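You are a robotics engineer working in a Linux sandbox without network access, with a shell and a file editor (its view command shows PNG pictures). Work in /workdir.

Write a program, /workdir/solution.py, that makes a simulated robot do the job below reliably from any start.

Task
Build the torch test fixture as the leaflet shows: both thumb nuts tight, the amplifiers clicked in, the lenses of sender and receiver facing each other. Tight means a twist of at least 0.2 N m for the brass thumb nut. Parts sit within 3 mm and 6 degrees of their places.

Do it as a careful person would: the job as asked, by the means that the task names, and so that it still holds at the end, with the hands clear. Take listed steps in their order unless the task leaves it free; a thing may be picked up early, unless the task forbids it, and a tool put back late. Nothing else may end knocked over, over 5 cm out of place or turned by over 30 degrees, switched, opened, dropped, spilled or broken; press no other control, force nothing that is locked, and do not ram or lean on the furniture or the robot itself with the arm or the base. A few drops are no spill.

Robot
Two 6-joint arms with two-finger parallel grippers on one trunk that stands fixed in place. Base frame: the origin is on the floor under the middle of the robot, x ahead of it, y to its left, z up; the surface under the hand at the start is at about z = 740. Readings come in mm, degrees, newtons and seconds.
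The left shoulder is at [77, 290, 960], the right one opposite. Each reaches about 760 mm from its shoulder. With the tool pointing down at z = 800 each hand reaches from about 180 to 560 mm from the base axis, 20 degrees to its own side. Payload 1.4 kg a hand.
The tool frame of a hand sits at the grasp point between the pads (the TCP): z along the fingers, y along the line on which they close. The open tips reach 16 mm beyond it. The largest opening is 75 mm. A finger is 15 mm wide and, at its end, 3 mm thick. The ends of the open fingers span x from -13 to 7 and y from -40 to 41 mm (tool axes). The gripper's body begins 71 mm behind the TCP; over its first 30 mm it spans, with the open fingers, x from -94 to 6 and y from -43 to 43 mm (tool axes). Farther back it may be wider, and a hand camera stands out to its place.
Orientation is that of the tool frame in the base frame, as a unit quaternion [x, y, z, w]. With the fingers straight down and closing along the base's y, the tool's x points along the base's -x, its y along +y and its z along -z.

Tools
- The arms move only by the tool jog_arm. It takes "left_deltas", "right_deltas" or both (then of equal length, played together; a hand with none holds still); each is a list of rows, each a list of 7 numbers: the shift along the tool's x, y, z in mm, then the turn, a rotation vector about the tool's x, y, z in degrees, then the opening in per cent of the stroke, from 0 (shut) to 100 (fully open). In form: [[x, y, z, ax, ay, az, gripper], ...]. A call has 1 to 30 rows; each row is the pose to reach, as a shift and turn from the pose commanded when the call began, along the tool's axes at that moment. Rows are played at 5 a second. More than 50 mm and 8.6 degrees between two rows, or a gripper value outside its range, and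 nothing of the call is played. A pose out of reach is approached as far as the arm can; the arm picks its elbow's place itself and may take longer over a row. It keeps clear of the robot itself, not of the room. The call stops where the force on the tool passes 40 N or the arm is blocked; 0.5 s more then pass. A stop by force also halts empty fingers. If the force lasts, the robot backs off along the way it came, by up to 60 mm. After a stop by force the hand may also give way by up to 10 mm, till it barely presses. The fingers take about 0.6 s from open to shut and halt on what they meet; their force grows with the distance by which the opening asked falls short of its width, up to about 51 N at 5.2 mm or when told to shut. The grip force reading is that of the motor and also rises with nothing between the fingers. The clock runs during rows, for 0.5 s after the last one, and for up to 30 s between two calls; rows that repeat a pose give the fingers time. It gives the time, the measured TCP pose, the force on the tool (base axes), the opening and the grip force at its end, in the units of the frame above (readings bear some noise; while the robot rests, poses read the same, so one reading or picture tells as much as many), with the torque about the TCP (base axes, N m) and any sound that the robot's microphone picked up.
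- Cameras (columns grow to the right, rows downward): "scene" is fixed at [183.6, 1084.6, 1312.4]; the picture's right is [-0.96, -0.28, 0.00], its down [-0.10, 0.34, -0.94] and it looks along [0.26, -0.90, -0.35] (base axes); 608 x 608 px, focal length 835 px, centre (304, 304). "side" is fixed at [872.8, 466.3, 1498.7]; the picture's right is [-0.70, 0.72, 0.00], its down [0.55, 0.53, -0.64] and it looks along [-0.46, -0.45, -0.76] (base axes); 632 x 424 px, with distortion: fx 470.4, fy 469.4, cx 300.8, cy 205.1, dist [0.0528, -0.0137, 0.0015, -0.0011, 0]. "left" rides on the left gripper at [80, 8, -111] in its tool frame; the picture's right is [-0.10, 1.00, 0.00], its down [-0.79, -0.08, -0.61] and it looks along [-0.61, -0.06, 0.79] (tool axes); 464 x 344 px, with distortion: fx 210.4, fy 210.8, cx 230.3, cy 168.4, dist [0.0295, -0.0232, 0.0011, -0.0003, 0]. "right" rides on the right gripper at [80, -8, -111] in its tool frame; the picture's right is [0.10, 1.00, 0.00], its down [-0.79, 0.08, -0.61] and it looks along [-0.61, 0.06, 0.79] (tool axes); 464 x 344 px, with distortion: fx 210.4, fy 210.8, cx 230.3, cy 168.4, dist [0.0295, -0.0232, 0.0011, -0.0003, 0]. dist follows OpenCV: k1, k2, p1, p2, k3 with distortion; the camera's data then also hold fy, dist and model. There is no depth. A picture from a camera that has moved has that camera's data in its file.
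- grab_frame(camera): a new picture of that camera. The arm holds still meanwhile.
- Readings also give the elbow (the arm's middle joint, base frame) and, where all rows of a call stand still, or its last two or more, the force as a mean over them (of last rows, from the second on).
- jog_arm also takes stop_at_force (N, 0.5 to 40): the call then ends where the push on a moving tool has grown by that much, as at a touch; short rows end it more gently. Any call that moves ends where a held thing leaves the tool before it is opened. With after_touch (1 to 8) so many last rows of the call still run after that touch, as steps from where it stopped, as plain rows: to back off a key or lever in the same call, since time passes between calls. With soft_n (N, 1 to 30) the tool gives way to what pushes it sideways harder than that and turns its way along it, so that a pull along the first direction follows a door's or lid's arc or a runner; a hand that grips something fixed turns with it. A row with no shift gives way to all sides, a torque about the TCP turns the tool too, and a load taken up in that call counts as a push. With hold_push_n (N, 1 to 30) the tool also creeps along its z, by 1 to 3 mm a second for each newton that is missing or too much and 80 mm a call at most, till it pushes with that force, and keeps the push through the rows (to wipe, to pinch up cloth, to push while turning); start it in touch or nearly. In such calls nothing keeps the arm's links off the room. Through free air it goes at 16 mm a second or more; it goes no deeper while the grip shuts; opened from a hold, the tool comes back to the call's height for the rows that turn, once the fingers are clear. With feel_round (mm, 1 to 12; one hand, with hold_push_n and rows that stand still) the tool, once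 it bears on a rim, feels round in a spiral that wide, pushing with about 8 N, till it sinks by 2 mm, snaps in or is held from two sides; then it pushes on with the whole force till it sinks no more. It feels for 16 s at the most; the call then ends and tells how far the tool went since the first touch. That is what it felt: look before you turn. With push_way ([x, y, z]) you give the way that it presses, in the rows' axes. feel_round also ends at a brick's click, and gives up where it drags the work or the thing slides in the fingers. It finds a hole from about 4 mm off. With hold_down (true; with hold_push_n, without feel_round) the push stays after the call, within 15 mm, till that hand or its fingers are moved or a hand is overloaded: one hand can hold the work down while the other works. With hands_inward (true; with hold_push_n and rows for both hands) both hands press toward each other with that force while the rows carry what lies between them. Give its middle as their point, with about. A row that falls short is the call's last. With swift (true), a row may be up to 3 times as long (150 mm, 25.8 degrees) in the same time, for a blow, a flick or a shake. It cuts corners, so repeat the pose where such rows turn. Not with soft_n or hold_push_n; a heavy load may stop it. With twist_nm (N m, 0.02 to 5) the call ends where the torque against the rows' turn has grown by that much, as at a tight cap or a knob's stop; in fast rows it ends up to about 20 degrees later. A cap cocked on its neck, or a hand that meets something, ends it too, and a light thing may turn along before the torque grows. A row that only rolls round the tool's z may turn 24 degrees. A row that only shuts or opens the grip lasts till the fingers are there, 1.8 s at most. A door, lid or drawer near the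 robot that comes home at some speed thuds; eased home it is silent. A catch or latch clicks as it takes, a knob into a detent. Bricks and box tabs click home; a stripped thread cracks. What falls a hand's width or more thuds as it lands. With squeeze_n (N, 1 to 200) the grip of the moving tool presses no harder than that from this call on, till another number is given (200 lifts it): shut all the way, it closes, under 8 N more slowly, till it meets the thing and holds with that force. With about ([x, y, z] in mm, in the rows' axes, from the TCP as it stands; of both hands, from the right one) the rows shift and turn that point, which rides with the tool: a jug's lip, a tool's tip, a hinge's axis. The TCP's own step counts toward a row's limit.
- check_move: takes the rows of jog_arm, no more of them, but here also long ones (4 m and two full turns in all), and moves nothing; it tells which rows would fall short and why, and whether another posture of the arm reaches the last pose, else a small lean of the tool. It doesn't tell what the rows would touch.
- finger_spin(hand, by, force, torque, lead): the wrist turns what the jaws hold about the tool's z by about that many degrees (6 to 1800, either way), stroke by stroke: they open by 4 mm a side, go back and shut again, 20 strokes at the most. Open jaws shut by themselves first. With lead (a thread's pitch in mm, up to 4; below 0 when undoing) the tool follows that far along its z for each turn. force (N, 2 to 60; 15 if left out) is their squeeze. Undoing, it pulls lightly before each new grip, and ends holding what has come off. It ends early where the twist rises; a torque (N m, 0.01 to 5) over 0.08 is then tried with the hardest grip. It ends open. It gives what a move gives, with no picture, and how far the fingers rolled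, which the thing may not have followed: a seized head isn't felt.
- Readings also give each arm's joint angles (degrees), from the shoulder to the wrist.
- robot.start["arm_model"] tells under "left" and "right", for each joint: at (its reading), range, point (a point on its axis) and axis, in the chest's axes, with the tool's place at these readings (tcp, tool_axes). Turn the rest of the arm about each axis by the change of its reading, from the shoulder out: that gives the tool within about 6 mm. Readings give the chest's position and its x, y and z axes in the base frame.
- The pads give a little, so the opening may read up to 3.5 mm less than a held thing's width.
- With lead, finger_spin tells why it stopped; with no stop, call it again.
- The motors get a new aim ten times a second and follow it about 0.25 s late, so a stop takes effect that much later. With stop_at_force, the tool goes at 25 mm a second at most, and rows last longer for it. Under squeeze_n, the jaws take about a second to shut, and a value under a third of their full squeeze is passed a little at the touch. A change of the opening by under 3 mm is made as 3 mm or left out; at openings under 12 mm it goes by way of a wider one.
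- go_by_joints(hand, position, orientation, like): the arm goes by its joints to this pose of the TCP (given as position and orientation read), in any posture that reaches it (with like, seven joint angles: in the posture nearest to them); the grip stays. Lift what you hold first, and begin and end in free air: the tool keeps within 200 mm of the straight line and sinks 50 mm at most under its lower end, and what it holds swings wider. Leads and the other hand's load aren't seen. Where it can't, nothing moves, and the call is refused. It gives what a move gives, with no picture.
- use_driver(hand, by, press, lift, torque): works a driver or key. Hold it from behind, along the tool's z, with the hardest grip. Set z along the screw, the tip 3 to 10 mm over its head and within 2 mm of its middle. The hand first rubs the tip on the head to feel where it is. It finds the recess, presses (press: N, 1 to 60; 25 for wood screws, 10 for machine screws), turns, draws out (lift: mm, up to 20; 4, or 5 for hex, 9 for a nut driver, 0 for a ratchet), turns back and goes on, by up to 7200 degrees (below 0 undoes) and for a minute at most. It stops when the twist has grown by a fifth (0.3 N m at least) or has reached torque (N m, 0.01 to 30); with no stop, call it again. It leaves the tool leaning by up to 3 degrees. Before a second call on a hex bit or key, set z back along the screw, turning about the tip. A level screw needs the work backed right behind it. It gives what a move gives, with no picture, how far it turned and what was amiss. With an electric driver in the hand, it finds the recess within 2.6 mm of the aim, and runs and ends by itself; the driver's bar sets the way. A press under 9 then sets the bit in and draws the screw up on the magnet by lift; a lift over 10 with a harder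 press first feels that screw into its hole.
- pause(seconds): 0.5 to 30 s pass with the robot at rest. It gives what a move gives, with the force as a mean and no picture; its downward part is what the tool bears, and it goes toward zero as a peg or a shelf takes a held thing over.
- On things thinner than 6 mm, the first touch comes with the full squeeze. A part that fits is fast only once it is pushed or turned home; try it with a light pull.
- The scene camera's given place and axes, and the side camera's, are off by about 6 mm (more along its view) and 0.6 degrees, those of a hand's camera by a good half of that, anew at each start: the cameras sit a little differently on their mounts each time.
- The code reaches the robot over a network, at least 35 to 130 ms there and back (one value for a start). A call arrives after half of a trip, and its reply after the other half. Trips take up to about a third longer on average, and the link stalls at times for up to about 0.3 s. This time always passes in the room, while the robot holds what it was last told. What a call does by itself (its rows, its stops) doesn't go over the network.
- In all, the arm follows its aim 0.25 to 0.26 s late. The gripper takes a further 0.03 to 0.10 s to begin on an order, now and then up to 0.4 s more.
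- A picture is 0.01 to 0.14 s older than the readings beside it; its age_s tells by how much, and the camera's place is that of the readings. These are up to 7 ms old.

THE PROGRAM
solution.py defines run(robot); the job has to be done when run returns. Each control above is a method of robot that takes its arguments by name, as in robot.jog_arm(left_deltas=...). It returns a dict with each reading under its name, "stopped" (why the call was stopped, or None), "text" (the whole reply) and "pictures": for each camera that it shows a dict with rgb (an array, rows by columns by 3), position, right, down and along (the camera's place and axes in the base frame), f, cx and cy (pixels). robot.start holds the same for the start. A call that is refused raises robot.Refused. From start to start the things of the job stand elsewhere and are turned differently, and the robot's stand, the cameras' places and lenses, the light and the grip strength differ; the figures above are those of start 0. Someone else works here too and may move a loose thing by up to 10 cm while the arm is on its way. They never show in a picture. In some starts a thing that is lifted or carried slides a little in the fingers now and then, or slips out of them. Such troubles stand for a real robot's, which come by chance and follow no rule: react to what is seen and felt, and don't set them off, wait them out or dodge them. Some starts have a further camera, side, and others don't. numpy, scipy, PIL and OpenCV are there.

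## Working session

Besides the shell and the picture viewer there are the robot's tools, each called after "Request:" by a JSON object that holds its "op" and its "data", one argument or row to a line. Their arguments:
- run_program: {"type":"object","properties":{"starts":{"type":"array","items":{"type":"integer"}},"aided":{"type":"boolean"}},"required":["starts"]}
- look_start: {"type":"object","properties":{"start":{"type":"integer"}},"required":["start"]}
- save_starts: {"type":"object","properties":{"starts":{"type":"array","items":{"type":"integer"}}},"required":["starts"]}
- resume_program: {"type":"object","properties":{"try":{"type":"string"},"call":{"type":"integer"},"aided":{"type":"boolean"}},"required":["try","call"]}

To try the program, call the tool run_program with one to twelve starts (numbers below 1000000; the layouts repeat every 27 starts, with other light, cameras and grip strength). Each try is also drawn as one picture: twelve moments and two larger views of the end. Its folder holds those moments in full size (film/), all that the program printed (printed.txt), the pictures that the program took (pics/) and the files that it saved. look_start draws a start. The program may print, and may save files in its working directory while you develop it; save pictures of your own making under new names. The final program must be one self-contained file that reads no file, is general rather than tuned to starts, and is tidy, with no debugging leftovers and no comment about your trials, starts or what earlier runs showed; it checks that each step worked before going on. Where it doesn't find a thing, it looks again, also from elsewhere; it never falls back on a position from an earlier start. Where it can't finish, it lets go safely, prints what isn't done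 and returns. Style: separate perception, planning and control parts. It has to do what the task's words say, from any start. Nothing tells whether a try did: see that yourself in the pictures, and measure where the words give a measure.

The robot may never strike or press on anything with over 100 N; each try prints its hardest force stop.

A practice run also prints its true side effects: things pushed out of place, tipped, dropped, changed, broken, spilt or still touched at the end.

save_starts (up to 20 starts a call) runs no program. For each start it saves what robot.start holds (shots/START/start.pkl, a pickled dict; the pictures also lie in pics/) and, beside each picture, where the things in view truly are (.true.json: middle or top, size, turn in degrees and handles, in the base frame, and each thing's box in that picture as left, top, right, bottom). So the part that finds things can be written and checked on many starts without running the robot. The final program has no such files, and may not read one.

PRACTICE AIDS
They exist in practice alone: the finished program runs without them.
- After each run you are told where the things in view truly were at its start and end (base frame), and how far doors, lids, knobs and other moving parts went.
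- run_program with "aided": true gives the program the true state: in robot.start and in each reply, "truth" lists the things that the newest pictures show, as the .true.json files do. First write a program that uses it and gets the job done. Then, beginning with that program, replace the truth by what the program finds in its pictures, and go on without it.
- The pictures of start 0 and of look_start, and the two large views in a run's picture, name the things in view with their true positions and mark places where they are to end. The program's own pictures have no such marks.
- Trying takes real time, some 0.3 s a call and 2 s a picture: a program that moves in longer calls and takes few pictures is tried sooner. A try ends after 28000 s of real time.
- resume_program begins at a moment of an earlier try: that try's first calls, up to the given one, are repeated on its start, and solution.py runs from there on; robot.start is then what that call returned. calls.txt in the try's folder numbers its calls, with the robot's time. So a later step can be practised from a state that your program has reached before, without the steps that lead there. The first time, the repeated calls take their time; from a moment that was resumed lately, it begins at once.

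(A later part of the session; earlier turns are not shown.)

```bash
cd /workdir && cat src/c_arm.py src/d_vision.py
```

```text
# ----------------------------------------------------------------------------
# The arm: six joints (yaw, shoulder, elbow, pitch, sway, roll), the same way round for both hands
# ----------------------------------------------------------------------------
HANDS = {"left": 1, "right": -1}
UPPER_ARM, FOREARM, ELBOW_BEND, WRIST_LINK = 264.0, 252.24, 13.76, 74.0
WRIST_TO_TCP = np.array([44.0, 0.0, 166.3])
JOINT_LOW = np.array([-100.0, -60, 24, -84, -84, -114])
JOINT_HIGH = np.array([100.0, 112, 168, 85, 84, 114])
STIFFNESS = np.radians([80.0, 80, 80, 10, 10, 10])
ALL_JOINTS, LIGHT_JOINTS = np.ones(6, bool), np.arange(6) != 2
SHOULDER, WRIST_JOINTS = np.arange(6) == 1, np.arange(6) > 2
DOWN = np.diag([-1.0, 1, -1])


def foot(hand):
    return np.array([60.0, 300.0 * HANDS[hand], 960.0])


def chain(q):
    """A point on each joint's axis, the axes, and the tool's pose, seen from the arm's foot."""
    q = np.asarray(q, float)
    yaw = about(2, q[..., 0])
    shoulder = yaw[..., 0] * 20
    elbow = shoulder + (yaw @ about(1, q[..., 1]))[..., 2] * UPPER_ARM
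    pitch_point = elbow + (yaw @ about(1, q[..., 1] + q[..., 2] - ELBOW_BEND))[..., 2] * FOREARM
    pitched = yaw @ about(1, q[..., 1] + q[..., 2] + q[..., 3])
    wrist = pitch_point + pitched[..., 2] * WRIST_LINK
    tool = pitched @ about(0, q[..., 4]) @ about(2, q[..., 5])
    points = np.stack([0 * wrist, shoulder, elbow, pitch_point, wrist, wrist], -2)
    axes = np.stack([yaw[..., 2], yaw[..., 1], yaw[..., 1], yaw[..., 1], pitched[..., 0], tool[..., 2]], -2)
    return points, axes, pose(wrist + tool @ WRIST_TO_TCP, tool)


def tool_at(q):
    return chain(q)[2]


def joints_for(tool):
    """The posture for each tool pose; a pose that is too far gives a straight elbow."""
    wrist = tool[..., :3, 3] - tool[..., :3, :3] @ WRIST_TO_TCP
    yaw = np.degrees(np.arctan2(wrist[..., 1], wrist[..., 0]))
    m = about(2, -yaw) @ tool[..., :3, :3]
    pitch = np.arctan2(m[..., 0, 2], m[..., 2, 2]) % (2 * np.pi)
    out = np.hypot(wrist[..., 0], wrist[..., 1]) - 20 - WRIST_LINK * np.sin(pitch)
    up = wrist[..., 2] - WRIST_LINK * np.cos(pitch)
    bend = np.arccos(np.clip((out ** 2 + up ** 2 - UPPER_ARM ** 2 - FOREARM ** 2) / (2 * UPPER_ARM * FOREARM), -1, 1))
    shoulder = np.degrees(np.arctan2(out, up) - np.arctan2(FOREARM * np.sin(bend), UPPER_ARM + FOREARM * np.cos(bend)))
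    elbow = np.degrees(bend) + ELBOW_BEND
    return np.stack([yaw, shoulder, elbow, np.degrees(pitch) - shoulder - elbow,
                     np.degrees(np.arcsin(np.clip(-m[..., 1, 2], -1, 1))),
                     np.degrees(np.arctan2(m[..., 1, 0], m[..., 1, 1]))], -1)


def joint_room(q):
    """Degrees left to the nearest joint limit."""
    return np.minimum(q - JOINT_LOW, JOINT_HIGH - q).min(-1)


def jacobian(q, point=None):
    """Shift of a point on the tool (mm) and turn of the tool (degrees) for a degree of each joint."""
    points, axes, tool = chain(q)
    point = tool[:3, 3] if point is None else point
    return np.c_[np.radians(np.cross(axes, point - points)), axes].T


def weight_torque(q):
    """The torque of the arm's own weight on each joint, roughly (N m)."""
    points, axes, tool = chain(q)
    centres = np.concatenate([(points[..., :4, :] + points[..., 1:5, :]) / 2,
                              apply(tool, np.array([(0, 0, 20), (3, 0, 70)]) - WRIST_TO_TCP)], -2)
    carried = np.triu(np.tile([0, 1.47, 0.98, 0.47, 0.4, 0.6], (6, 1)))
    levers = carried @ centres - carried.sum(1)[:, None] * points
    return np.sum(np.cross(levers, -0.00981 * EZ) * axes, -1)


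def read_joints(hand, reply):
    """The posture from all readings of a reply together, finer than the joint readings alone."""
    angles, side = reply[hand + "_joint angles"], -HANDS[hand]
    q = np.array([side * angles[0], angles[1], angles[3], angles[4], side * (angles[5] - 90), side * angles[6]])
    points, _, tool = chain(q)
    read = pose(reply[hand + "_position"] - foot(hand), Rotation.from_quat(reply[hand + "_orientation"]).as_matrix())
    elbow = jacobian(q, points[2])[:3] * [1, 1, 0, 0, 0, 0]
    rows = np.r_[np.eye(6) / 0.04, jacobian(q) / np.repeat([0.12, 0.06], 3)[:, None], elbow / 0.3]
    errors = np.r_[np.zeros(6), twist_between(tool, read) / np.repeat([0.12, 0.06], 3),
                   (reply[hand + "_elbow"] - foot(hand) - points[2]) / 0.3]
    return q + np.linalg.lstsq(rows, errors, rcond=None)[0]


def finger_balls():
    """Balls (x, y, z, radius) that fill a finger whose pad lies in y = 0."""
    levels, backs, thicknesses = np.array(
        [(-58, -65, 30), (-45, -42, 24), (-30, -26, 15), (-15, -17, 9), (0, -12, 5), (16, -8, 3)]).T
    balls = []
    for z in (14.7, 11, 7, 2, -4, -11, -20, -31, -44, -58):
        radius = np.interp(z, levels, thicknesses) / 2
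        balls += [(x, radius, z, radius) for x in np.linspace(np.interp(z, levels, backs) + radius, 6.3 - radius, 4)]
    return np.array(balls)


FINGER = finger_balls()
PALM = np.array([(x, y, -73, 6) for x in (-88, 0) for y in (-38, -19, 0, 19, 38)]
                + [(x, y, -85, 17) for x in (-77, -44, -11) for y in (-27, 27)]
                + [(-44, 0, -112, 42), (-44, 0, -160, 42)], float)
CAMERA_ARM = np.array([(80, 8, -111, 18), (54, 6, -120, 9), (32, 4, -124, 9), (12, 2, -128, 9)], float)
RADII = np.r_[FINGER, FINGER, PALM, CAMERA_ARM][:, 3]
FINGERS = np.arange(len(RADII)) < 2 * len(FINGER)
PIECES = np.repeat(range(4), [len(FINGER), len(FINGER), len(PALM), len(CAMERA_ARM)])


def gripper_balls(hand, opening):
    """The centres, in the tool's frame, of the balls that stand for the gripper at each opening."""
    centres = np.r_[FINGER, FINGER * (1, -1, 1, 1), PALM, CAMERA_ARM * (1, HANDS[hand], 1, 1)][:, :3]
    return centres + np.multiply.outer(np.asarray(opening) / 2, np.outer(np.array([1, -1, 0, 0])[PIECES], EY))


def drag(q):
    """The degrees by which each joint trails its aim through friction."""
    return np.array([0.35, 0.35, 0.5, 0.7, 0.85, 0.82]) + np.abs(weight_torque(q)) * (0, 0.11, 0.08, 0.5, 0, 0)


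class Calibration:
    """Where a hand truly is in the fixture's frame, learnt from the places at which its camera was seen to stand."""

    OFFSET, FLEX, PLAY, STAND, MOUNT = (slice(6 * i, 6 * i + 6) for i in range(5))
    SPREAD = np.r_[[2.2] * 6, 1e-3, 0.08, 0.12, 0.4, 0.4, 1e-3, 0.15, 0.04, 0.04, 0.04, 0.1, 0.1,
                   15, 15, 5, 0.3, 0.3, 1.0, 2.5, 2.5, 2.5, 0.3, 0.3, 0.3]
    WANDER = np.array([0.12, 0.07, 0.07, 0.12, 0.12, 0.12])

    def __init__(self, stand, mount):
        self.first_stand, self.first_mount = stand, mount
        self.camera_in_tool = mount
        self.values, self.covariance = np.zeros(30), np.diag(self.SPREAD ** 2)
        self.records, self.drift, self.anchor = [], np.zeros(6), np.zeros(6)

    @property
    def stand(self):
        return nudged(self.first_stand, self.values[self.STAND])

    @property
    def mount(self):
        return nudged(self.first_mount, self.values[self.MOUNT])

    def bend(self, torque, heading):
        return self.values[self.OFFSET] + self.values[self.FLEX] * torque + self.values[self.PLAY] * heading

    def modelled_camera(self, q, torque, heading):
        return self.stand @ tool_at(q + self.bend(torque, heading)) @ self.mount

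    def camera(self, q, heading):
        nearness = np.exp(-np.sum((q - self.anchor) ** 2, -1, keepdims=True) / 25 ** 2)
        return nudged(self.modelled_camera(q, weight_torque(q), heading), self.drift * nearness)

    def tool(self, q, heading):
        return self.camera(q, heading) @ inverse(self.camera_in_tool)

    def jacobian(self, q, point):
        """The twist about a point of the fixture's frame for a degree of each joint."""
        stand = self.stand
        return np.kron(np.eye(2), stand[:3, :3]) @ jacobian(q + self.values[self.OFFSET], apply(inverse(stand), point))

    def rough_joints(self, tools):
        return joints_for(inverse(self.stand) @ tools) - self.bend(np.array([0, 8, 5, 0.5, 0, 0]), 0)

    def joints(self, tool, heading):
        q = self.rough_joints(tool)
        for _ in range(3):
            q = q + self.rough_joints(tool) - self.rough_joints(self.tool(q, heading))
        return q

    def sensitivity(self, q, heading):
        """How the camera's pose changes with each value, and the doubt that no value explains."""
        camera = self.camera(q, heading)
        joints = self.jacobian(q, camera[:3, 3])
        slopes = np.c_[joints, joints * weight_torque(q), joints * heading,
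                       carry_over(camera[:3, 3] - self.stand[:3, 3]),
                       np.kron(np.eye(2), (camera @ inverse(self.mount))[:3, :3])]
        return slopes, joints * self.WANDER ** 2 @ joints.T + doubt_of(0.3, 0.05)

    def doubt(self, q, heading):
        slopes, floor = self.sensitivity(q, heading)
        return slopes @ self.covariance @ slopes.T + floor

    def learn(self, q, heading, fit):
        slopes, floor = self.sensitivity(q, heading)
        weight = np.linalg.solve(np.eye(6) + fit.information @ floor, fit.information)
        self.records.append((q, weight_torque(q), heading, fit.pose, weight, slopes))
        postures, torques, headings, seen, weights, slopes = map(np.array, zip(*self.records))
        for _ in range(4):
            errors = twist_between(self.modelled_camera(postures, torques, headings), seen)
            misfit = np.einsum("ni,nij,nj->n", errors, weights, errors)
            trusted = weights / (1 + misfit / max(15.0, 3 * np.median(misfit)))[:, None, None]
            weighted = np.einsum("nij,nik->njk", slopes, trusted)
            self.covariance = np.linalg.inv(np.einsum("njk,nkl->jl", weighted, slopes) + np.diag(self.SPREAD ** -2.0))
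            self.values = self.values + self.covariance @ (
                np.einsum("njk,nk->j", weighted, errors) - self.values / self.SPREAD ** 2)
        self.drift, self.anchor = twist_between(self.modelled_camera(q, torques[-1], heading), fit.pose), q
# ----------------------------------------------------------------------------
# Perception: pictures and the edges of known solids in them
# ----------------------------------------------------------------------------
class View:
    """A picture with its lens and the camera's pose (x right, y down, z along)."""

    def __init__(self, picture, balance=np.ones(3)):
        self.raw = np.asarray(picture["rgb"])[..., :3]
        self.height, self.width = self.raw.shape[:2]
        self.focal = np.array([picture["f"], picture.get("fy", picture["f"])], float)
        self.middle = np.array([picture["cx"], picture["cy"]], float)
        self.lens = np.array(picture.get("dist", np.zeros(5)), float)
        self.given = pose(picture["position"], Rotation.from_matrix(
            np.stack([picture["right"], picture["down"], picture["along"]], 1)).as_matrix())
        self.pose, self.doubt, self.located = self.given, doubt_of(0.01, 0.01), False
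        self.camera, self.posture = None, None
        self.free = np.ones((self.height, self.width), np.uint8)
        self.set_balance(balance)

    def set_balance(self, balance):
        self.balance = balance
        balanced = self.raw.astype(np.float32) * balance.astype(np.float32)
        self.image = cv2.GaussianBlur(balanced, (0, 0), 0.5)
        self.light = cv2.GaussianBlur((balanced / 128) ** 2.2, (0, 0), 0.5)

    def taken_as_exact(self):
        exact = copy.copy(self)
        exact.doubt = doubt_of(0.005, 0.002)
        return exact

    @property
    def eye(self):
        return self.pose[:3, 3]

    def depth(self, points):
        return (points - self.eye) @ self.pose[:3, 2]

    def project(self, points):
        local = (np.asarray(points, float) - self.eye) @ self.pose[:3, :3]
        depth = np.maximum(local[..., 2], 1e-3)
        x, y = np.clip(local[..., 0] / depth, -9, 9), np.clip(local[..., 1] / depth, -9, 9)
        k1, k2, p1, p2, k3 = self.lens
        r2 = np.minimum(x * x + y * y, 2.2)
        radial = 1 + r2 * (k1 + r2 * (k2 + r2 * k3))
        bent = np.stack([x * radial + 2 * p1 * x * y + p2 * (r2 + 2 * x * x),
                         y * radial + 2 * p2 * x * y + p1 * (r2 + 2 * y * y)], -1)
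        return bent * self.focal + self.middle

    def rays(self, pixels):
        matrix = np.array([[self.focal[0], 0, self.middle[0]], [0, self.focal[1], self.middle[1]], [0, 0, 1]])
        flat = cv2.undistortPoints(np.asarray(pixels, float).reshape(-1, 1, 2), matrix, self.lens)[:, 0]
        return unit(np.c_[flat, np.ones(len(flat))]) @ self.pose[:3, :3].T

    def on_level(self, pixels, height):
        rays = self.rays(pixels)
        return self.eye + rays * ((height - self.eye[2]) / np.minimum(rays[:, 2], -1e-3))[:, None]

    def shows(self, pixels, border=2):
        """Whether pixels lie in the picture and clear of the camera's own gripper."""
        u, v = np.round(pixels[..., 0]).astype(int), np.round(pixels[..., 1]).astype(int)
        inside = (u >= border) & (v >= border) & (u < self.width - border) & (v < self.height - border)
        return inside & (self.free[np.clip(v, 0, self.height - 1), np.clip(u, 0, self.width - 1)] > 0)

    def sample(self, pixels, image=None):
        image = self.image if image is None else image
        flat = pixels.reshape(-1, 2).astype(np.float32)
        padded = np.zeros((len(flat) // 1024 + 1, 1024, 2), np.float32)
        padded.reshape(-1, 2)[:len(flat)] = flat
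        values = cv2.remap(image, padded, None, cv2.INTER_LINEAR, borderMode=cv2.BORDER_REPLICATE)
        return values.reshape((-1,) + image.shape[2:])[:len(flat)].reshape(pixels.shape[:-1] + image.shape[2:])


@dataclass
class Edges:
    """Points on a shape's outline, with the colour step that each should show in the picture."""
    points: np.ndarray
    across: np.ndarray
    contrast: np.ndarray
    found: np.ndarray = None
    weight: np.ndarray = None

    def __len__(self):
        return len(self.points)

    def moved(self, t):
        return replace(self, points=apply(t, self.points), across=self.across @ t[:3, :3].T)


def visible_edges(view, shape, others=None, spacing=3.0):
    """The edges of shape that the view shows, given the other solids round it."""
    scene = shape if others is None else shape + others
    points, tangents, owner = shape.outline(view.eye, spacing / view.focal[0])
    keep = view.shows(view.project(points)) & (view.depth(points) > 30)
    points, tangents, owner = points[keep], tangents[keep], owner[keep]
    rays, distance = unit(points - view.eye), np.linalg.norm(points - view.eye, axis=1)
    side = unit(np.cross(rays, tangents))
    step = side * 0.35 / view.focal[0]
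    depth, index = scene.cast(view.eye, unit(np.r_[rays - step, rays + step]))
    depth, index = depth.reshape(2, -1), index.reshape(2, -1)
    slack = 1.0 + distance * 0.01
    own = (index == owner) & (np.abs(depth - distance) < 4 * slack)
    flip = own[1] & ~own[0]
    side[flip] *= -1
    beyond_index, beyond_depth = np.where(flip, index[0], index[1]), np.where(flip, depth[0], depth[1])
    inner = shape.material[owner]
    outer = np.where(beyond_index >= 0, scene.material[beyond_index], MATERIAL["room"])
    keep = (own[0] != own[1]) & (beyond_depth > distance - slack) & (CONTRAST[inner, outer].any(1))
    return Edges(points[keep], side[keep], CONTRAST[inner[keep], outer[keep]])


def edge_normals(view, edges):
    """The edges' pixels, their outward normals there, and the pixel shift along these per mm in space."""
    pixels = view.project(edges.points)
    local = view.project(edges.points[:, None] + np.eye(3) * 0.1) - pixels[:, None]
    tangent = np.einsum("nij,ni->nj", local, np.cross(edges.across, unit(edges.points - view.eye)))
    normal = unit(tangent[:, ::-1] * [1, -1])
    normal *= np.sign(np.einsum("nij,ni,nj->n", local, edges.across, normal))[:, None]
    return pixels, normal, np.einsum("nij,nj->ni", local, normal) * 10


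def edge_profiles(view, edges, pixels, normal, reach):
    """How strongly the expected colour step shows at each half pixel along the normals; 1 is a clear edge."""
    offsets = np.arange(-reach - 1, reach + 1.01, 0.5)
    line = pixels[:, None] + normal[:, None] * offsets[:, None]
    sideways = (normal[:, ::-1] * [1, -1])[:, None]
    colours = sum(view.sample(line + s * sideways, view.light) for s in (-1, 0, 1)) / 3
    step = colours[:, :-3] - colours[:, 3:]
    slope = np.where(edges.contrast[:, 3:] > 0, np.linalg.norm(step, axis=2) * edges.contrast[:, 3:],
                     np.einsum("nkc,nc->nk", step, edges.contrast[:, :3]))
    level = colours.mean((1, 2))[:, None] + 0.1
    clear = view.shows(line, 0)
    return (offsets[:-3] + offsets[3:]) / 2, slope / level / 0.26 * (clear[:, :-3] & clear[:, 3:])


def peaks_of(slope):
    inner = slope[:, 1:-1]
    return inner * ((inner >= slope[:, :-2]) & (inner > slope[:, 2:]) & (np.minimum(slope[:, :-2], slope[:, 2:]) > 0))


def match_edges(view, edges, reach):
    """Look for each edge within reach pixels of where it should be."""
    pixels, normal, _ = edge_normals(view, edges)
    offsets, slope = edge_profiles(view, edges, pixels, normal, reach)
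    strength = peaks_of(slope)
    best = np.argmax(np.sqrt(strength) * np.exp(-0.5 * (offsets[1:-1] / reach) ** 2), 1)
    rows = np.arange(len(edges))
    before, top, after = (slope[rows, best + k] for k in range(3))
    fine = 0.25 * (after - before) / np.maximum(2 * top - before - after, 1e-6)
    edges.found = pixels + normal * (offsets[best + 1] + np.clip(fine, -0.25, 0.25))[:, None]
    edges.weight = np.clip((strength[rows, best] - 0.15) / 0.85, 0, 1)
    return edges


def edge_jacobian(edges, gradient, centre):
    return np.c_[gradient, np.radians(np.cross(edges.points - centre, gradient))]


def edge_equations(view, edges, centre, scale):
    """Normal equations for the twist (mm, degrees about centre) that takes the edges to where they were found."""
    pixels, normal, gradient = edge_normals(view, edges)
    error = np.sum((edges.found - pixels) * normal, 1)
    weight = edges.weight / (1 + (error / scale) ** 2) ** 2
    jacobian = edge_jacobian(edges, gradient, centre)
    return jacobian.T * weight @ jacobian / scale ** 2, jacobian.T * weight @ error / scale ** 2, weight


@dataclass
class Fit:
    """A pose found in pictures, what the edges tell about it, and how many of those expected were seen."""
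    pose: np.ndarray
    information: np.ndarray
    seen: float
    expected: int

    @property
    def share(self):
        return self.seen / (self.expected + 5)

    @property
    def merit(self):
        return self.seen - 0.25 * self.expected


def align(views, shape, guess, doubt, others=None, reaches=(6, 4, 2.5, 1.5), start=None, spacing=3.0):
    """Move a shape from its guessed pose until its edges lie on those in the views.

    Each view may be off by its own doubt, so each gets a slack of its own."""
    current, trust = guess if start is None else start, np.linalg.inv(doubt)
    slack = np.zeros((len(views), 6))
    levers = [carry_over(guess[:3, 3] - view.eye) for view in views]
    give = [lever @ view.doubt @ lever.T for lever, view in zip(levers, views)]
    for reach in reaches:
        places = [nudged(current, s) for s in slack]
        matched = [match_edges(view, visible_edges(view, shape.at(place), others, spacing), reach).moved(inverse(place))
                   for view, place in zip(views, places)]
        for _ in range(2):
            terms, seen = [], 0.0
            for view, edges, s, g in zip(views, matched, slack, give):
                place = nudged(current, s)
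                matrix, vector, weight = edge_equations(view, edges.moved(place), place[:3, 3], 0.45 + 0.33 * reach)
                softened = np.linalg.inv(np.eye(6) + matrix @ g)
                terms.append((softened @ matrix, softened @ (vector + matrix @ s)))
                seen += weight.sum()
            information = sum(matrix for matrix, _ in terms)
            step = np.linalg.solve(information + trust,
                                   sum(vector for _, vector in terms) - trust @ twist_between(guess, current))
            slack = np.array([g @ (vector - matrix @ step) for g, (matrix, vector) in zip(give, terms)])
            current = nudged(current, step)
    return Fit(current, information, seen, sum(map(len, matched)))


def search(view, shape, guess, doubt, others, reach, keep=3):
    """A few promising poses to start from, for a shape that may lie up to reach pixels off."""
    edges = visible_edges(view, shape.at(guess), others, 7.0)
    if len(edges) < 10:
        return [guess]
    pixels, normal, gradient = edge_normals(view, edges)
    offsets, slope = edge_profiles(view, edges, pixels, normal, reach)
    strength = np.clip(peaks_of(slope), 0, 1).astype(np.float32)
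    jacobian, root = edge_jacobian(edges, gradient, guess[:3, 3]), np.linalg.cholesky(doubt)
    random, rows = np.random.default_rng(0), np.arange(len(edges))
    best = np.zeros((1, 6))
    for scatter, blur, count in ((1.2, 3.0, 3000), (0.3, 1.8, 1200), (0.12, 1.0, 1200)):
        smooth = cv2.GaussianBlur(strength, (0, 1), 2 * blur) * 5 * blur
        draws = best[np.arange(count) % len(best)] + scatter * random.normal(size=(count, 6))
        columns = np.round((draws @ root.T @ jacobian.T - offsets[1]) * 2).astype(int)
        inside = (columns >= 0) & (columns < smooth.shape[1])
        score = np.sum(np.minimum(smooth, 1)[rows, columns * inside] * inside, 1) - 0.5 * np.sum(draws ** 2, 1)
        best = draws[np.argsort(-score)[:24]]
    return [nudged(guess, root @ draw) for draw in best[::len(best) // keep]]


def locate_camera(view, landmarks, others, doubt):
    """Where the camera stands, from the landmarks in its picture; the fit's pose is the camera's."""
    origin = pose(view.eye)
    shape, exact = landmarks.at(inverse(origin)), view.taken_as_exact()
    blur = view.focal[0] * (np.sqrt(np.trace(doubt[:3, :3])) / 250 + np.radians(np.sqrt(np.trace(doubt[3:, 3:]))))
    starts = search(exact, shape, origin, doubt, others, min(int(2.2 * blur), 45)) if blur > 3.5 else [origin]
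    fit = max((align([exact], shape, origin, doubt, others, (5, 3, 1.5), start, 4.0) for start in starts),
              key=lambda f: f.seen)
    return replace(fit, pose=origin @ inverse(fit.pose) @ view.pose)


def silhouette(view, centres, radii, margin):
    """The pixels that the hull of some balls covers, grown by a margin in mm."""
    angle = np.radians(np.arange(0, 360, 45))
    ring = np.c_[np.cos(angle), np.sin(angle)] @ view.pose[:3, :2].T
    points = (centres[:, None] + ring * (radii + margin)[:, None, None]).reshape(-1, 3)
    pixels = view.project(points[view.depth(points) > 25])
    mask = np.zeros((view.height, view.width), np.uint8)
    if len(pixels) > 2:
        cv2.fillConvexPoly(mask, cv2.convexHull(np.round(pixels * 16).astype(np.int32)), 255, cv2.LINE_AA, 4)
    return mask


def mat_balance(view, scene):
    """The gains that make the mat a neutral grey in this camera, or None if too little of it shows."""
    pixels = np.mgrid[4:view.width:8, 4:view.height:8].reshape(2, -1).T.astype(float)
    index = scene.cast(view.eye, view.rays(pixels))[1]
    on_mat = pixels[(index >= 0) & (scene.material[index] == MATERIAL["mat"]) & view.shows(pixels)]
    return 110 / np.median(view.sample(on_mat, view.raw), 0) if len(on_mat) > 60 else None


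TIP_BLUR = np.array([0.3, 0.0, 2.4])  # the thin, rounded tips look this much shorter than they are


def find_mount(hand, views, mount, opening):
    """Where a hand's camera truly sits in the tool's frame, from the fingertips that all its pictures show."""
    view = copy.copy(views[0])
    view.pose = mount
    backdrop = np.percentile([v.raw.mean(2) for v in views], 70, axis=0).astype(np.float32)
    balls, slopes, shifts = gripper_balls(hand, opening), [], []
    for finger in (0, 1):
        tip = (PIECES == finger) & (balls[:, 2] > -25)
        apex = balls[tip][3]
        u, v = np.round(view.project(apex)).astype(int)
        template = 255 - silhouette(view, balls[tip], RADII[tip], 0.3)[v - 8:v + 20, u - 12:u + 12].astype(np.float32)
        match = cv2.matchTemplate(backdrop[v - 24:v + 36, u - 28:u + 28], template, cv2.TM_CCOEFF_NORMED)
        _, quality, _, best = cv2.minMaxLoc(cv2.resize(match, None, fx=8, fy=8, interpolation=cv2.INTER_CUBIC))
        if quality < 0.6:
            return None
        shifts.append((np.array(best) + 0.5) / 8 - 16.5)
        slopes.append((view.project(apex - np.eye(3)) - view.project(apex)).T)
    return shifted(mount, np.linalg.lstsq(np.concatenate(slopes), np.concatenate(shifts), rcond=None)[0] - TIP_BLUR)
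```

```bash
cd /workdir && cat src/e_find.py src/f_eyes.py
```

```text
# ----------------------------------------------------------------------------
# Perception: finding parts, the leaflet and the cloths
# ----------------------------------------------------------------------------
TINTS = dict(red=(7, 9, 0.42), orange=(21, 11, 0.38), brass=(42, 12, 0.33), yellow=(58, 14, 0.2),
             green=(114, 32, 0.14), blue=(222, 18, 0.22))  # hue, its spread, least saturation
PALLORS = dict(glass=(45, 0.06), steel=(91, 0.06), white=(121, 0.25))  # window in pixels, least brightness over the mat
FLOORS = [MATERIAL[name] for name in ("table", "mat", "base", "cradle", "room")]
CLEAR_LEAD, SURE_BELIEF, FAIR_BELIEF, LEAST_BELIEF = 10.0, 1.02, 0.82, 0.62
BENCH_AREA = np.array([(-250.0, -420.0), (230.0, 410.0)])


def ramp(values, zero, one):
    return np.clip((values - zero) / (one - zero), -1, 1)


def backdrop_of(view, scene):
    """The material that the known things put at each pixel."""
    pixels = np.mgrid[0:view.height:2, 0:view.width:2][::-1] + 0.5
    index = scene.cast(view.eye, view.rays(pixels.reshape(2, -1).T))[1].reshape(pixels.shape[1:])
    return np.kron(np.where(index < 0, MATERIAL["room"], scene.material[index]), np.ones((2, 2), int))[
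           :view.height, :view.width]


def excess(values, mask, window, unit_size):
    """By how much values exceed their median nearby, within a mask."""
    if not mask.any():
        return values * 0
    level = (values - np.median(values[mask])) / unit_size + 128
    return (level - cv2.medianBlur(np.where(mask, np.clip(level, 0, 255), 128).astype(np.uint8), window)) * unit_size


def likeness(view, backdrop, material):
    """How much each pixel looks like a material, from -1 to 1; 0 where the view cannot tell."""
    image = cv2.GaussianBlur(view.image, (0, 0), 0.6) + 1
    hue, saturation, value = cv2.split(cv2.cvtColor(image, cv2.COLOR_RGB2HSV))
    if material in TINTS:
        middle, spread, least = TINTS[material]
        like = np.minimum(ramp(np.abs((hue - middle + 180) % 360 - 180), spread, 0.6 * spread),
                          ramp(saturation, least, 1.25 * least))
    elif material == "plate":
        like = ramp(value, 90, 75)
    else:
        mat, table = (cv2.erode(np.uint8(backdrop == MATERIAL[name]) * view.free, np.ones((3, 3))) > 0
                      for name in ("mat", "table"))
        blueness = cv2.GaussianBlur(np.log(image[..., 2] / image[..., 0]), (0, 0), 1.0)
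        window, least = PALLORS[material]
        like = (mat * ramp(excess(np.log(value), mat, window, 0.005), least, least + 0.08)
                + table * ramp(excess(blueness, table, 121, 0.002), 0.022, 0.045)) * (saturation < 0.25) * (value > 90)
        like = np.maximum(like, -0.3) if material == "steel" else like
    alike = [MATERIAL[name] for name in (material, "paper") + ("cloth",) * (material in ("red", "blue"))]
    mute = np.isin(backdrop, alike) | (like < 0) & ~np.isin(backdrop, FLOORS) | (view.free == 0)
    return np.where(mute, 0, like).astype(np.float32)


def sharpest(views, point, count):
    """The views that show a point largest."""
    showing = [view for view in views if view.shows(view.project(point), 6) and view.depth(point) > 40]
    return sorted(showing, key=lambda view: np.linalg.norm(point - view.eye) / view.focal[0])[:count]


def ground_near(scene, centre, reach):
    """A function that gives the height of the known things under points within reach of a centre."""
    firm = scene[~np.isin(scene.material, [MATERIAL[name] for name in ("room", "paper", "cloth")])]
    steps = np.arange(-reach, reach + 2, 2.0)
    rays = unit(np.stack(np.meshgrid(steps, steps, [-1e5], indexing="ij"), -1).reshape(-1, 3))
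    heights = TABLE_TOP + np.maximum(1e5 + firm.cast(np.r_[centre[:2], TABLE_TOP + 1e5], rays)[0] * rays[:, 2], 0)

    def height(points):
        cells = np.clip(np.round((points[..., :2] - centre[:2] + reach) / 2), 0, len(steps) - 1).astype(int)
        return heights[cells[..., 0] * len(steps) + cells[..., 1]]
    return height


def dropped(kind, poses, height):
    """The poses raised or lowered until the part touches what is under it."""
    points = apply(poses, kind.shape.skin(5) * 0.97)
    rise = np.max(height(points) - points[..., 2], -1) + 0.03 * np.max(poses[:, None, 2, 3] - points[..., 2], -1)
    return shifted(poses, np.outer(rise, EZ))


def label_contrast(views, place):
    """How much darker an amplifier's upper line of print is than the lower one, summed over the views."""
    total = 0.0
    for view in views:
        sight = unit(apply(inverse(place), view.eye))
        band = np.mgrid[7:8, -15:15.1:1.5, 2:7.1:1].reshape(3, -1).T * (np.sign(sight[0]), 1, 1)
        pixels = view.project(apply(place, np.array([band, band * (1, 1, -1)])))
        if abs(sight[0]) > 0.4 and view.shows(pixels).all():
            upper, lower = view.sample(pixels).mean((1, 2))
            total += np.clip(np.log(lower / upper), -0.1, 0.1)
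    return total


def levelled(kind, place, scene):
    """The pose near a given one in which a part rests level on flat ground; None if there is none."""
    axis, steepest = place[:3, 2], place[:3, np.argmax(np.abs(place[2, :3]))]
    lying = kind.is_round and abs(axis[2]) < 0.7
    righting = swing(axis, axis * (1, 1, 0)) if lying else swing(steepest * np.sign(steepest[2]), EZ)
    level = pose(place[:3, 3], righting @ place[:3, :3])
    ground = ground_near(scene, place[:3, 3], kind.radius + 4)(apply(level, np.r_[[np.zeros(3)], 0.85 * kind.skin]))
    rise = ground.max() - kind.shape.at(level).lowest()
    flat = ground[0] > ground.max() - 0.5 and abs(rise) < 8 and np.linalg.norm(turn_vector(righting)) < 12
    return shifted(level, rise * EZ) if flat else None


def resting_fit(kind, views, place, others):
    """A fit near a pose: level on the ground, unless the views clearly show the part leaning."""
    free = align(views, kind.shape, place, doubt_of(2, 5), others, (4, 2.5, 1.5))
    level = levelled(kind, place, others)
    if level is None:
        return free
    flat = align(views, kind.shape, level, doubt_of((2, 2, 0.1), (0.1, 0.1, 5)), others, (4, 2.5, 1.5))
    return max(flat, replace(free, seen=0.88 * free.seen - 3), key=lambda fit: fit.merit)


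def best_look_alike(kind, views, place, others, favour=0.0):
    """The best fit among a favoured pose and those that are easily mistaken for it, and its lead over the next."""
    rivals = place @ kind.look_alikes
    if len(rivals) > 3:
        rivals = sorted(rivals, key=lambda p: -align(views, kind.shape, p, doubt_of(0.5, 1), others, [1.5]).merit)[:3]
    fits = [resting_fit(kind, views, p, others) for p in [place, *rivals]]
    merits = [fit.merit + (200 * label_contrast(views, fit.pose) if kind is AMPLIFIER else 0) for fit in fits]
    merits[0] += favour
    return fits[np.argmax(merits)], np.diff(np.sort(merits + [-np.inf]))[-1]


@dataclass
class Sighting:
    """A fit, the views it rests on, how convincing it is, and its lead over poses that look alike."""
    fit: Fit
    views: list
    belief: float
    lead: float


class Finder:
    """Searches views for a kind of part among the things that are known."""

    def __init__(self, views, scene, kind):
        self.views, self.scene, self.kind = views, scene, kind
        self.materials = [kind.colour] + ["steel"] * (kind is GAUGE)
        self.maps = {}
        for view in views:
            backdrop = backdrop_of(view, scene)
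            self.maps.update({(view, name): likeness(view, backdrop, name) for name in self.materials})

    def support(self, views, material, points):
        """How well the views agree that there is a material at each point."""
        votes = np.array([view.sample(pixels, self.maps[view, material]) * view.shows(pixels) * (view.depth(points) > 40)
                          for view, pixels in ((view, view.project(points)) for view in views)])
        return votes.sum(0) / (np.abs(votes).sum(0) + 0.7)

    def proposals(self, area, count):
        """The likeliest places in an area, from patches of the part's colour that stand out from their surroundings."""
        levels = [749.0, 757.0, 768.0, 782.0, 800.0] + [830.0] * (self.kind is GAUGE)
        grid = np.stack(np.meshgrid(np.arange(*area[:, 0], 4.0), np.arange(*area[:, 1], 4.0), levels, indexing="ij"), -1)
        support = self.support(self.views, self.kind.colour, grid)
        size = np.median(self.kind.shape.half[self.kind.shape.material == MATERIAL[self.kind.colour]][0]) / 4
        merit = cv2.GaussianBlur(support, (0, 0), 0.45 * size)
        merit -= 0.6 * cv2.morphologyEx(merit + 1, cv2.MORPH_OPEN, np.ones((int(4 * size) + 7,) * 2))
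        points = []
        while len(points) < count and merit.max() > -0.25:
            points.append(grid[np.unravel_index(np.argmax(merit), merit.shape)])
            merit[np.linalg.norm((grid - points[-1])[..., :2], axis=-1) < 0.6 * self.kind.radius + 8] = -np.inf
        return points

    def colour_score(self, views, poses):
        """How well each pose puts the part's surface on its colour, and the air round it off that colour."""
        scores = []
        for material in self.materials:
            solids = self.kind.shape[self.kind.shape.material == MATERIAL[material]]
            inside, outside = (self.support(views, material, apply(poses, solids.grown(by).skin())) for by in (-1.5, 5))
            scores.append(inside.mean(1) - 0.3 * np.maximum(outside, 0).mean(1))
        return np.average(scores, 0, [1, 0.5][:len(scores)])

    def belief(self, views, fit):
        """How convincing a fit is by its colours and edges; 1 is good, and the pale parts are allowed for."""
        return self.colour_score(views, fit.pose[None])[0] + fit.share + 0.25 * (self.kind in (POST, GAUGE))

    def rough_poses(self, views, point):
        """For each way that the part can rest, the pose near a point that best matches the colours."""
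        kind, random = self.kind, np.random.default_rng(0)
        height = ground_near(self.scene, point, 1.6 * kind.radius + 16)
        found = []
        for rest in kind.rests[:1] if len(kind.look_alikes) > 3 else kind.rests:
            best = np.zeros((1, 5))
            for count, scatter in ((420, (*[2 + 0.2 * kind.radius] * 2, 9, 9, 200)), (200, (2.5, 2.5, 6, 6, 10)),
                                   (200, (1.3, 1.3, 4, 4, 5))):
                draws = best[np.arange(count) % len(best)] + scatter * random.normal(size=(count, 5))
                draws[::2, 2:4] = 0
                rotations = turn(draws[:, 2:] * (1, 1, 0)) @ about(2, draws[:, 4]) @ rest
                poses = dropped(kind, pose(point + draws[:, :3] * (1, 1, 0) - rotations @ kind.patch, rotations), height)
                scores = self.colour_score(views, poses) - 0.00017 * kind.radius * np.linalg.norm(draws[:, 2:4], axis=1)
                best = draws[np.argsort(-scores)[:10]]
            found.append((scores.max(), poses[np.argmax(scores)]))
        top = max(score for score, _ in found)
        return [place for score, place in found if score > max(top - 0.25, 0)]

    def examine(self, point):
        """The best sighting of the part near a point; None if there is nothing like it."""
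        views = sharpest(self.views, point, 6)
        fits = [align(views, self.kind.shape, place, doubt_of(3, 120 / self.kind.radius), self.scene, (6, 4, 2.5, 1.5))
                for place in (self.rough_poses(views, point) if views else [])]
        return self.examine_pose(views, max(fits, key=lambda fit: fit.merit).pose) if fits else None

    def examine_pose(self, views, place):
        fit, lead = best_look_alike(self.kind, views, place, self.scene)
        return Sighting(fit, views, self.belief(views, fit), lead)

    def search(self, area, count=4):
        """Sightings of the part in an area, the most convincing first."""
        sightings = []
        if self.kind is PLATE:
            sightings.append(self.examine_pose(sharpest(self.views, PLATE_ON_CRADLES[:3, 3], 6), PLATE_ON_CRADLES))
        for point in [] if sightings and sightings[0].fit.share > 0.5 else self.proposals(area, count):
            sightings += filter(None, [self.examine(point)])
            if sightings and sightings[-1].belief > 1.3:
                break
        return sorted(sightings, key=lambda sighting: -sighting.belief)


def find_cloths(views):
    """Low blocks for the large coloured patches beyond the mat's ends."""
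    xs, ys = np.arange(-245, 300, 10.0), np.arange(-595, 600, 10.0)
    grid = np.stack(np.meshgrid(xs, ys, [TABLE_TOP + 10], indexing="ij"), -1)[:, :, 0]
    votes = np.zeros(grid.shape[:2])
    for view in views:
        pixels = view.project(grid)
        colour = view.sample(pixels)
        votes += np.where(colour.min(2) < 0.72 * colour.max(2), 1, -1) * view.shows(pixels) * (view.depth(grid) > 40)
    patches = cv2.morphologyEx(cv2.medianBlur(np.uint8(votes > 0), 5), cv2.MORPH_OPEN, np.ones((5, 5)))
    ends = np.diff(np.pad(patches[1::3].astype(int), ((0, 0), (1, 1))))
    return [box(xs[3 * row + 1], (ys[first] + ys[last - 1]) / 2, 30, ys[last - 1] - ys[first], TABLE_TOP, 772, "cloth")
            for (row, first), (_, last) in zip(np.argwhere(ends > 0), np.argwhere(ends < 0)) if last > first + 1]


def leaflet_pose(x, yaw):
    return pose((x, 0, TABLE_TOP), about(2, yaw) @ about(1, LEAFLET_LEAN))


def find_leaflet(views):
    """The leaflet behind the mat, as the leaning plane on which the views show the same print."""
    def agreement(place, step):
        across = np.arange(-400, 401, step)
        grid = apply(place, np.stack(np.meshgrid([0], across, np.arange(15, 200, step)), -1).reshape(-1, 3))
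        details = []
        for view, grey in zip(views, greys):
            pixels = view.project(grid).reshape(len(across), -1, 2)
            facing = unit(view.eye - grid) @ place[:3, 0] < -0.3
            shown = np.uint8(view.shows(pixels) & (facing & (view.depth(grid) > 60)).reshape(len(across), -1))
            patch = view.sample(pixels, grey)
            detail = np.clip(cv2.GaussianBlur(patch, (0, 0), 0.8) - cv2.GaussianBlur(patch, (0, 0), 2.5), -0.08, 0.08)
            details.append(detail * cv2.erode(shown, np.ones((5, 5))))
        columns = np.sum(np.sum(details, 0) ** 2 - np.sum(np.square(details), 0), 1) * step ** 2
        return across, columns

    greys = [cv2.GaussianBlur(np.log(view.image.mean(2) + 5), (0, 0), 1.2) for view in views]
    best = np.array([180.0, 0.0])
    for step, xs, yaws in ((8.0, range(-80, 81, 8), range(-20, 21, 4)), (4.0, range(-9, 10, 3), range(-3, 4))):
        best = max(best + list(itertools.product(xs, yaws)), key=lambda c: agreement(leaflet_pose(*c), step)[1].sum())
    across, columns = agreement(leaflet_pose(*best), 4.0)
    printed = np.convolve(np.minimum(columns, 0.3 * np.percentile(columns, 85)), np.ones(int(LEAFLET_WIDTH / 4) - 10), "same")
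    middle = np.mean(across[printed > 0.97 * printed.max()])
    return box(4, middle, 12, LEAFLET_WIDTH + 20, 0, LEAFLET_HEIGHT, "paper").at(leaflet_pose(*best))
# ----------------------------------------------------------------------------
# Perception: the bench, the cameras and the parts in their pictures
# ----------------------------------------------------------------------------
@dataclass(eq=False)
class Part:
    """One part: where it was last seen and how surely, the views that show it there, and its seat once it is in."""
    kind: Kind
    pose: np.ndarray = None
    views: list = field(default_factory=list)
    belief: float = 0.0
    lead: float = 0.0
    lost: bool = True
    seat: Seat = None
    fastened: bool = False

    @property
    def position(self):
        return self.pose[:3, 3]

    def accept(self, sighting):
        self.pose, self.views, self.lost = sighting.fit.pose, sighting.views, False
        self.belief, self.lead = sighting.belief, sighting.lead

    def lose(self):
        self.views, self.lead, self.lost, self.seat, self.fastened = [], 0.0, True, None, False


class Bench:
    """All that is known to stand on the table. The base lies loose on the mat, so it has a pose of its own."""

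    def __init__(self):
        self.base, self.obstacles = pose(), []
        self.parts = [Part(kind) for kind, count in STOCK.items() for _ in range(count)]

    def landmarks(self):
        return MAT + BASE.at(self.base)

    def surroundings(self, *without):
        return union([TABLE, WALL, CRADLES, STUDS.at(self.base)] + self.obstacles
                     + [part.kind.shape.at(part.pose) for part in self.parts if not part.lost and part not in without])

    def shape(self, *without):
        return self.landmarks() + self.surroundings(*without)

    def occupant(self, seat):
        return next((part for part in self.parts if seat and part.seat is seat), None)

    def goal(self, seat):
        """Where a seat is now, given how its host has come to sit."""
        goal, host = self.base @ seat.pose, self.occupant(seat.host)
        return shifted(goal, (host.position - apply(self.base, seat.host.centre)) * (1, 1, 0)) if host else goal

    def move_base(self, base):
        for part in self.parts:
            if part.seat:
                part.pose = base @ inverse(self.base) @ part.pose
        self.base = base


class Eyes:
    """Takes pictures, finds from the fixture in them where each camera stands, and fits the parts to them."""

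    def __init__(self, robot, bench, arms):
        self.robot, self.bench, self.arms = robot, bench, {arm.hand: arm for arm in arms}
        self.balances, self.fixed = {}, {}

    def find_fixture(self):
        """The fixture's pose in the base frame, from the cameras of the room; None if they do not show it."""
        views = {camera: View(self.robot.grab_frame(camera=camera)["pictures"][camera])
                 for camera in sorted(set(self.robot.start["pictures"]) - set(self.arms))}
        for view in views.values():
            fits = []
            for x, y in itertools.product(range(360, 670, 50), range(-140, 170, 50)):
                view.pose = shifted(view.given, (-x, -y, 0))
                fits.append(locate_camera(view, MAT + BASE, TABLE, doubt_of((22, 22, 8), (0.5, 0.5, 0.7))))
            best = max(fits, key=lambda fit: fit.share)
            if best.share > 0.3:
                fixture = pose(apply(view.given @ inverse(best.pose), EZ * BASE_TOP) * (1, 1, 0))
                self.fixed = {camera: (inverse(fixture) @ v.given, doubt_of(12, 0.7)) for camera, v in views.items()}
                return fixture
        return None

    def hide_arms(self, view):
        for arm in self.arms.values():
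            centres = apply(arm.tool, gripper_balls(arm.hand, arm.opening))
            for piece in range(3 if view.camera == arm.hand else 4):
                view.free[silhouette(view, centres[PIECES == piece], RADII[PIECES == piece], 1.2) > 100] = 0
            if view.camera != arm.hand:
                joints = apply(arm.calibration.stand, chain(arm.q)[0])
                for k in range(4):
                    view.free[silhouette(view, joints[k:k + 2], np.array([48.0, 48.0]), 0) > 100] = 0

    def grab(self, camera):
        """A new picture, placed where its camera is believed to stand."""
        view = View(self.robot.grab_frame(camera=camera)["pictures"][camera], self.balances.get(camera, np.ones(3)))
        arm, view.camera = self.arms.get(camera), camera
        if arm:
            view.posture = arm.q, arm.heading
            view.pose = arm.calibration.camera(*view.posture)
        else:
            view.pose, view.doubt = self.fixed[camera]
        self.hide_arms(view)
        return view

    def locate(self, view, calibration=None, doubt=None):
        """Corrects a view's pose by the landmarks in it, and returns their fit."""
        if calibration:
            view.pose = calibration.camera(*view.posture)
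            view.doubt = calibration.doubt(*view.posture) + (0 if doubt is None else doubt)
        fit = locate_camera(view, self.bench.landmarks(), self.bench.surroundings(), view.doubt)
        view.located = fit.share > 0.3 and fit.seen > 25
        if view.located:
            view.pose, view.doubt = fit.pose, np.linalg.inv(np.linalg.inv(view.doubt) + fit.information)
        return fit

    def look(self, camera):
        view = self.grab(camera)
        if camera in self.arms:
            calibration = self.arms[camera].calibration
            fit = self.locate(view, calibration)
            if view.located:
                calibration.learn(*view.posture, fit)
        return view

    def look_round(self, arm):
        """Views from a hand and from the cameras of the room, with the base's place brought up to date."""
        views = [self.look(camera) for camera in self.fixed]
        self.track_base(views)
        return [self.look(arm.hand)] + views

    def balance(self, views):
        """Evens out a camera's colour cast by the grey of the mat."""
        gains = [mat_balance(view, self.bench.shape()) for view in views]
        gains = [gain for gain in gains if gain is not None]
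        self.balances[views[0].camera] = np.median(gains, 0) if gains else np.ones(3)
        for view in views:
            view.set_balance(self.balances[views[0].camera])

    def calibrate_room_cameras(self):
        views = [self.grab(camera) for camera in self.fixed]
        for view in views:
            self.locate(view)
            self.fixed[view.camera] = view.pose, view.doubt
            self.balance([view])
            if not view.located:
                del self.fixed[view.camera]
        return [view for view in views if view.located]

    def calibrate(self, arm, views):
        """Learns an arm's errors from its first views; as one view may mislead, the clearest each get to go first."""
        def learn(order, guide=None):
            calibration, merit = copy.deepcopy(arm.calibration), 0.0
            for view in order:
                fit = self.locate(view, guide or calibration, doubt_of(1.5, 0.3))
                if view.located:
                    calibration.learn(*view.posture, fit)
                    merit += fit.merit
            return merit, calibration

        views = sorted(views, key=lambda view: -self.locate(view, arm.calibration).merit)
        guide = max((learn(views[k:] + views[:k]) for k in range(3)), key=lambda result: result[0])[1]
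        calibration = learn(views, guide)[1]
        mount = find_mount(arm.hand, views, calibration.first_mount, arm.opening)
        if mount is None or sum(view.located for view in views) < 0.6 * len(views):
            return False
        arm.calibration, calibration.camera_in_tool = calibration, mount
        self.balance(views)
        return True

    def track_base(self, views):
        """Follows the base where the cameras of the room show that it has slid."""
        views = [view.taken_as_exact() for view in views]
        bench, others = self.bench, MAT + self.bench.surroundings()
        if not views:
            return
        fit = align(views, BASE, bench.base, doubt_of((3, 3, 0.01), (0.01, 0.01, 1.5)), others, (3, 2, 1.2))
        if fit.share < 0.3 and fit.expected > 80:
            doubt = doubt_of((40, 40, 0.01), (0.01, 0.01, 6))
            fit = max([fit] + [align(views, BASE, bench.base, doubt, others, (4, 2, 1.2), start)
                               for start in search(views[0], BASE, bench.base, doubt, others, 60)], key=lambda f: f.merit)
        slide = twist_between(bench.base, fit.pose)
        if fit.share > 0.3 and slide @ fit.information @ slide > 25 and np.abs(slide * (1, 1, 0, 0, 0, 2.4)).max() > 0.8:
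            bench.move_base(fit.pose)

    def sight(self, part, views):
        """A sighting of a part in new views, near where it was; its earlier views count too if it has not moved."""
        kind, others = part.kind, self.bench.shape(part)
        views = sharpest(views, part.position, len(views))
        if not views:
            return None
        finder = Finder(views, others, kind)
        fit = resting_fit(kind, views, part.pose, others)
        belief = finder.belief(views, fit)
        other = finder.examine(apply(part.pose, kind.patch)) if belief < SURE_BELIEF else None
        if other and other.belief > belief + 0.2:
            return other
        views = views + (sharpest(part.views, part.position, 4) if np.linalg.norm(fit.pose[:3, 3] - part.position) < 4 else [])
        fit, lead = best_look_alike(kind, views, fit.pose, others, min(part.lead, CLEAR_LEAD / 2))
        return Sighting(fit, views, max(belief, finder.belief(finder.views, fit)), lead)

    def sight_held(self, arm, views):
        """How the held part sits in the hand, by the hand's view (the first) and others; None if they do not show it."""
        part, others = arm.held, self.bench.shape(arm.held)
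        tool = views[0].pose @ inverse(arm.calibration.camera_in_tool)
        views = [views[0].taken_as_exact()] + views[1:]
        grip, axes = tool @ pose(PAD_CENTRE), tool[:3, :3]
        shape = part.kind.shape.at(inverse(pose(PAD_CENTRE)) @ arm.in_hand)
        fit = align(views, shape, grip, doubt_of((1.5, 0.5, 1.5), (0.7, 4, 0.7), axes), others)
        slid = doubt_of((4, 0.6, 4), (1, 12, 1), axes)
        starts = search(views[0], shape, grip, slid, others, 25)
        other = max((align(views, shape, grip, slid, others, (4, 2.5, 1.5), start) for start in starts),
                    key=lambda f: f.merit)
        fit = other if other.merit > fit.merit + 6 + 0.1 * abs(fit.merit) else fit
        if fit.share < (0.08 if part.kind is POST else 0.2):
            return None
        return inverse(tool) @ fit.pose @ inverse(pose(PAD_CENTRE)) @ arm.in_hand
```

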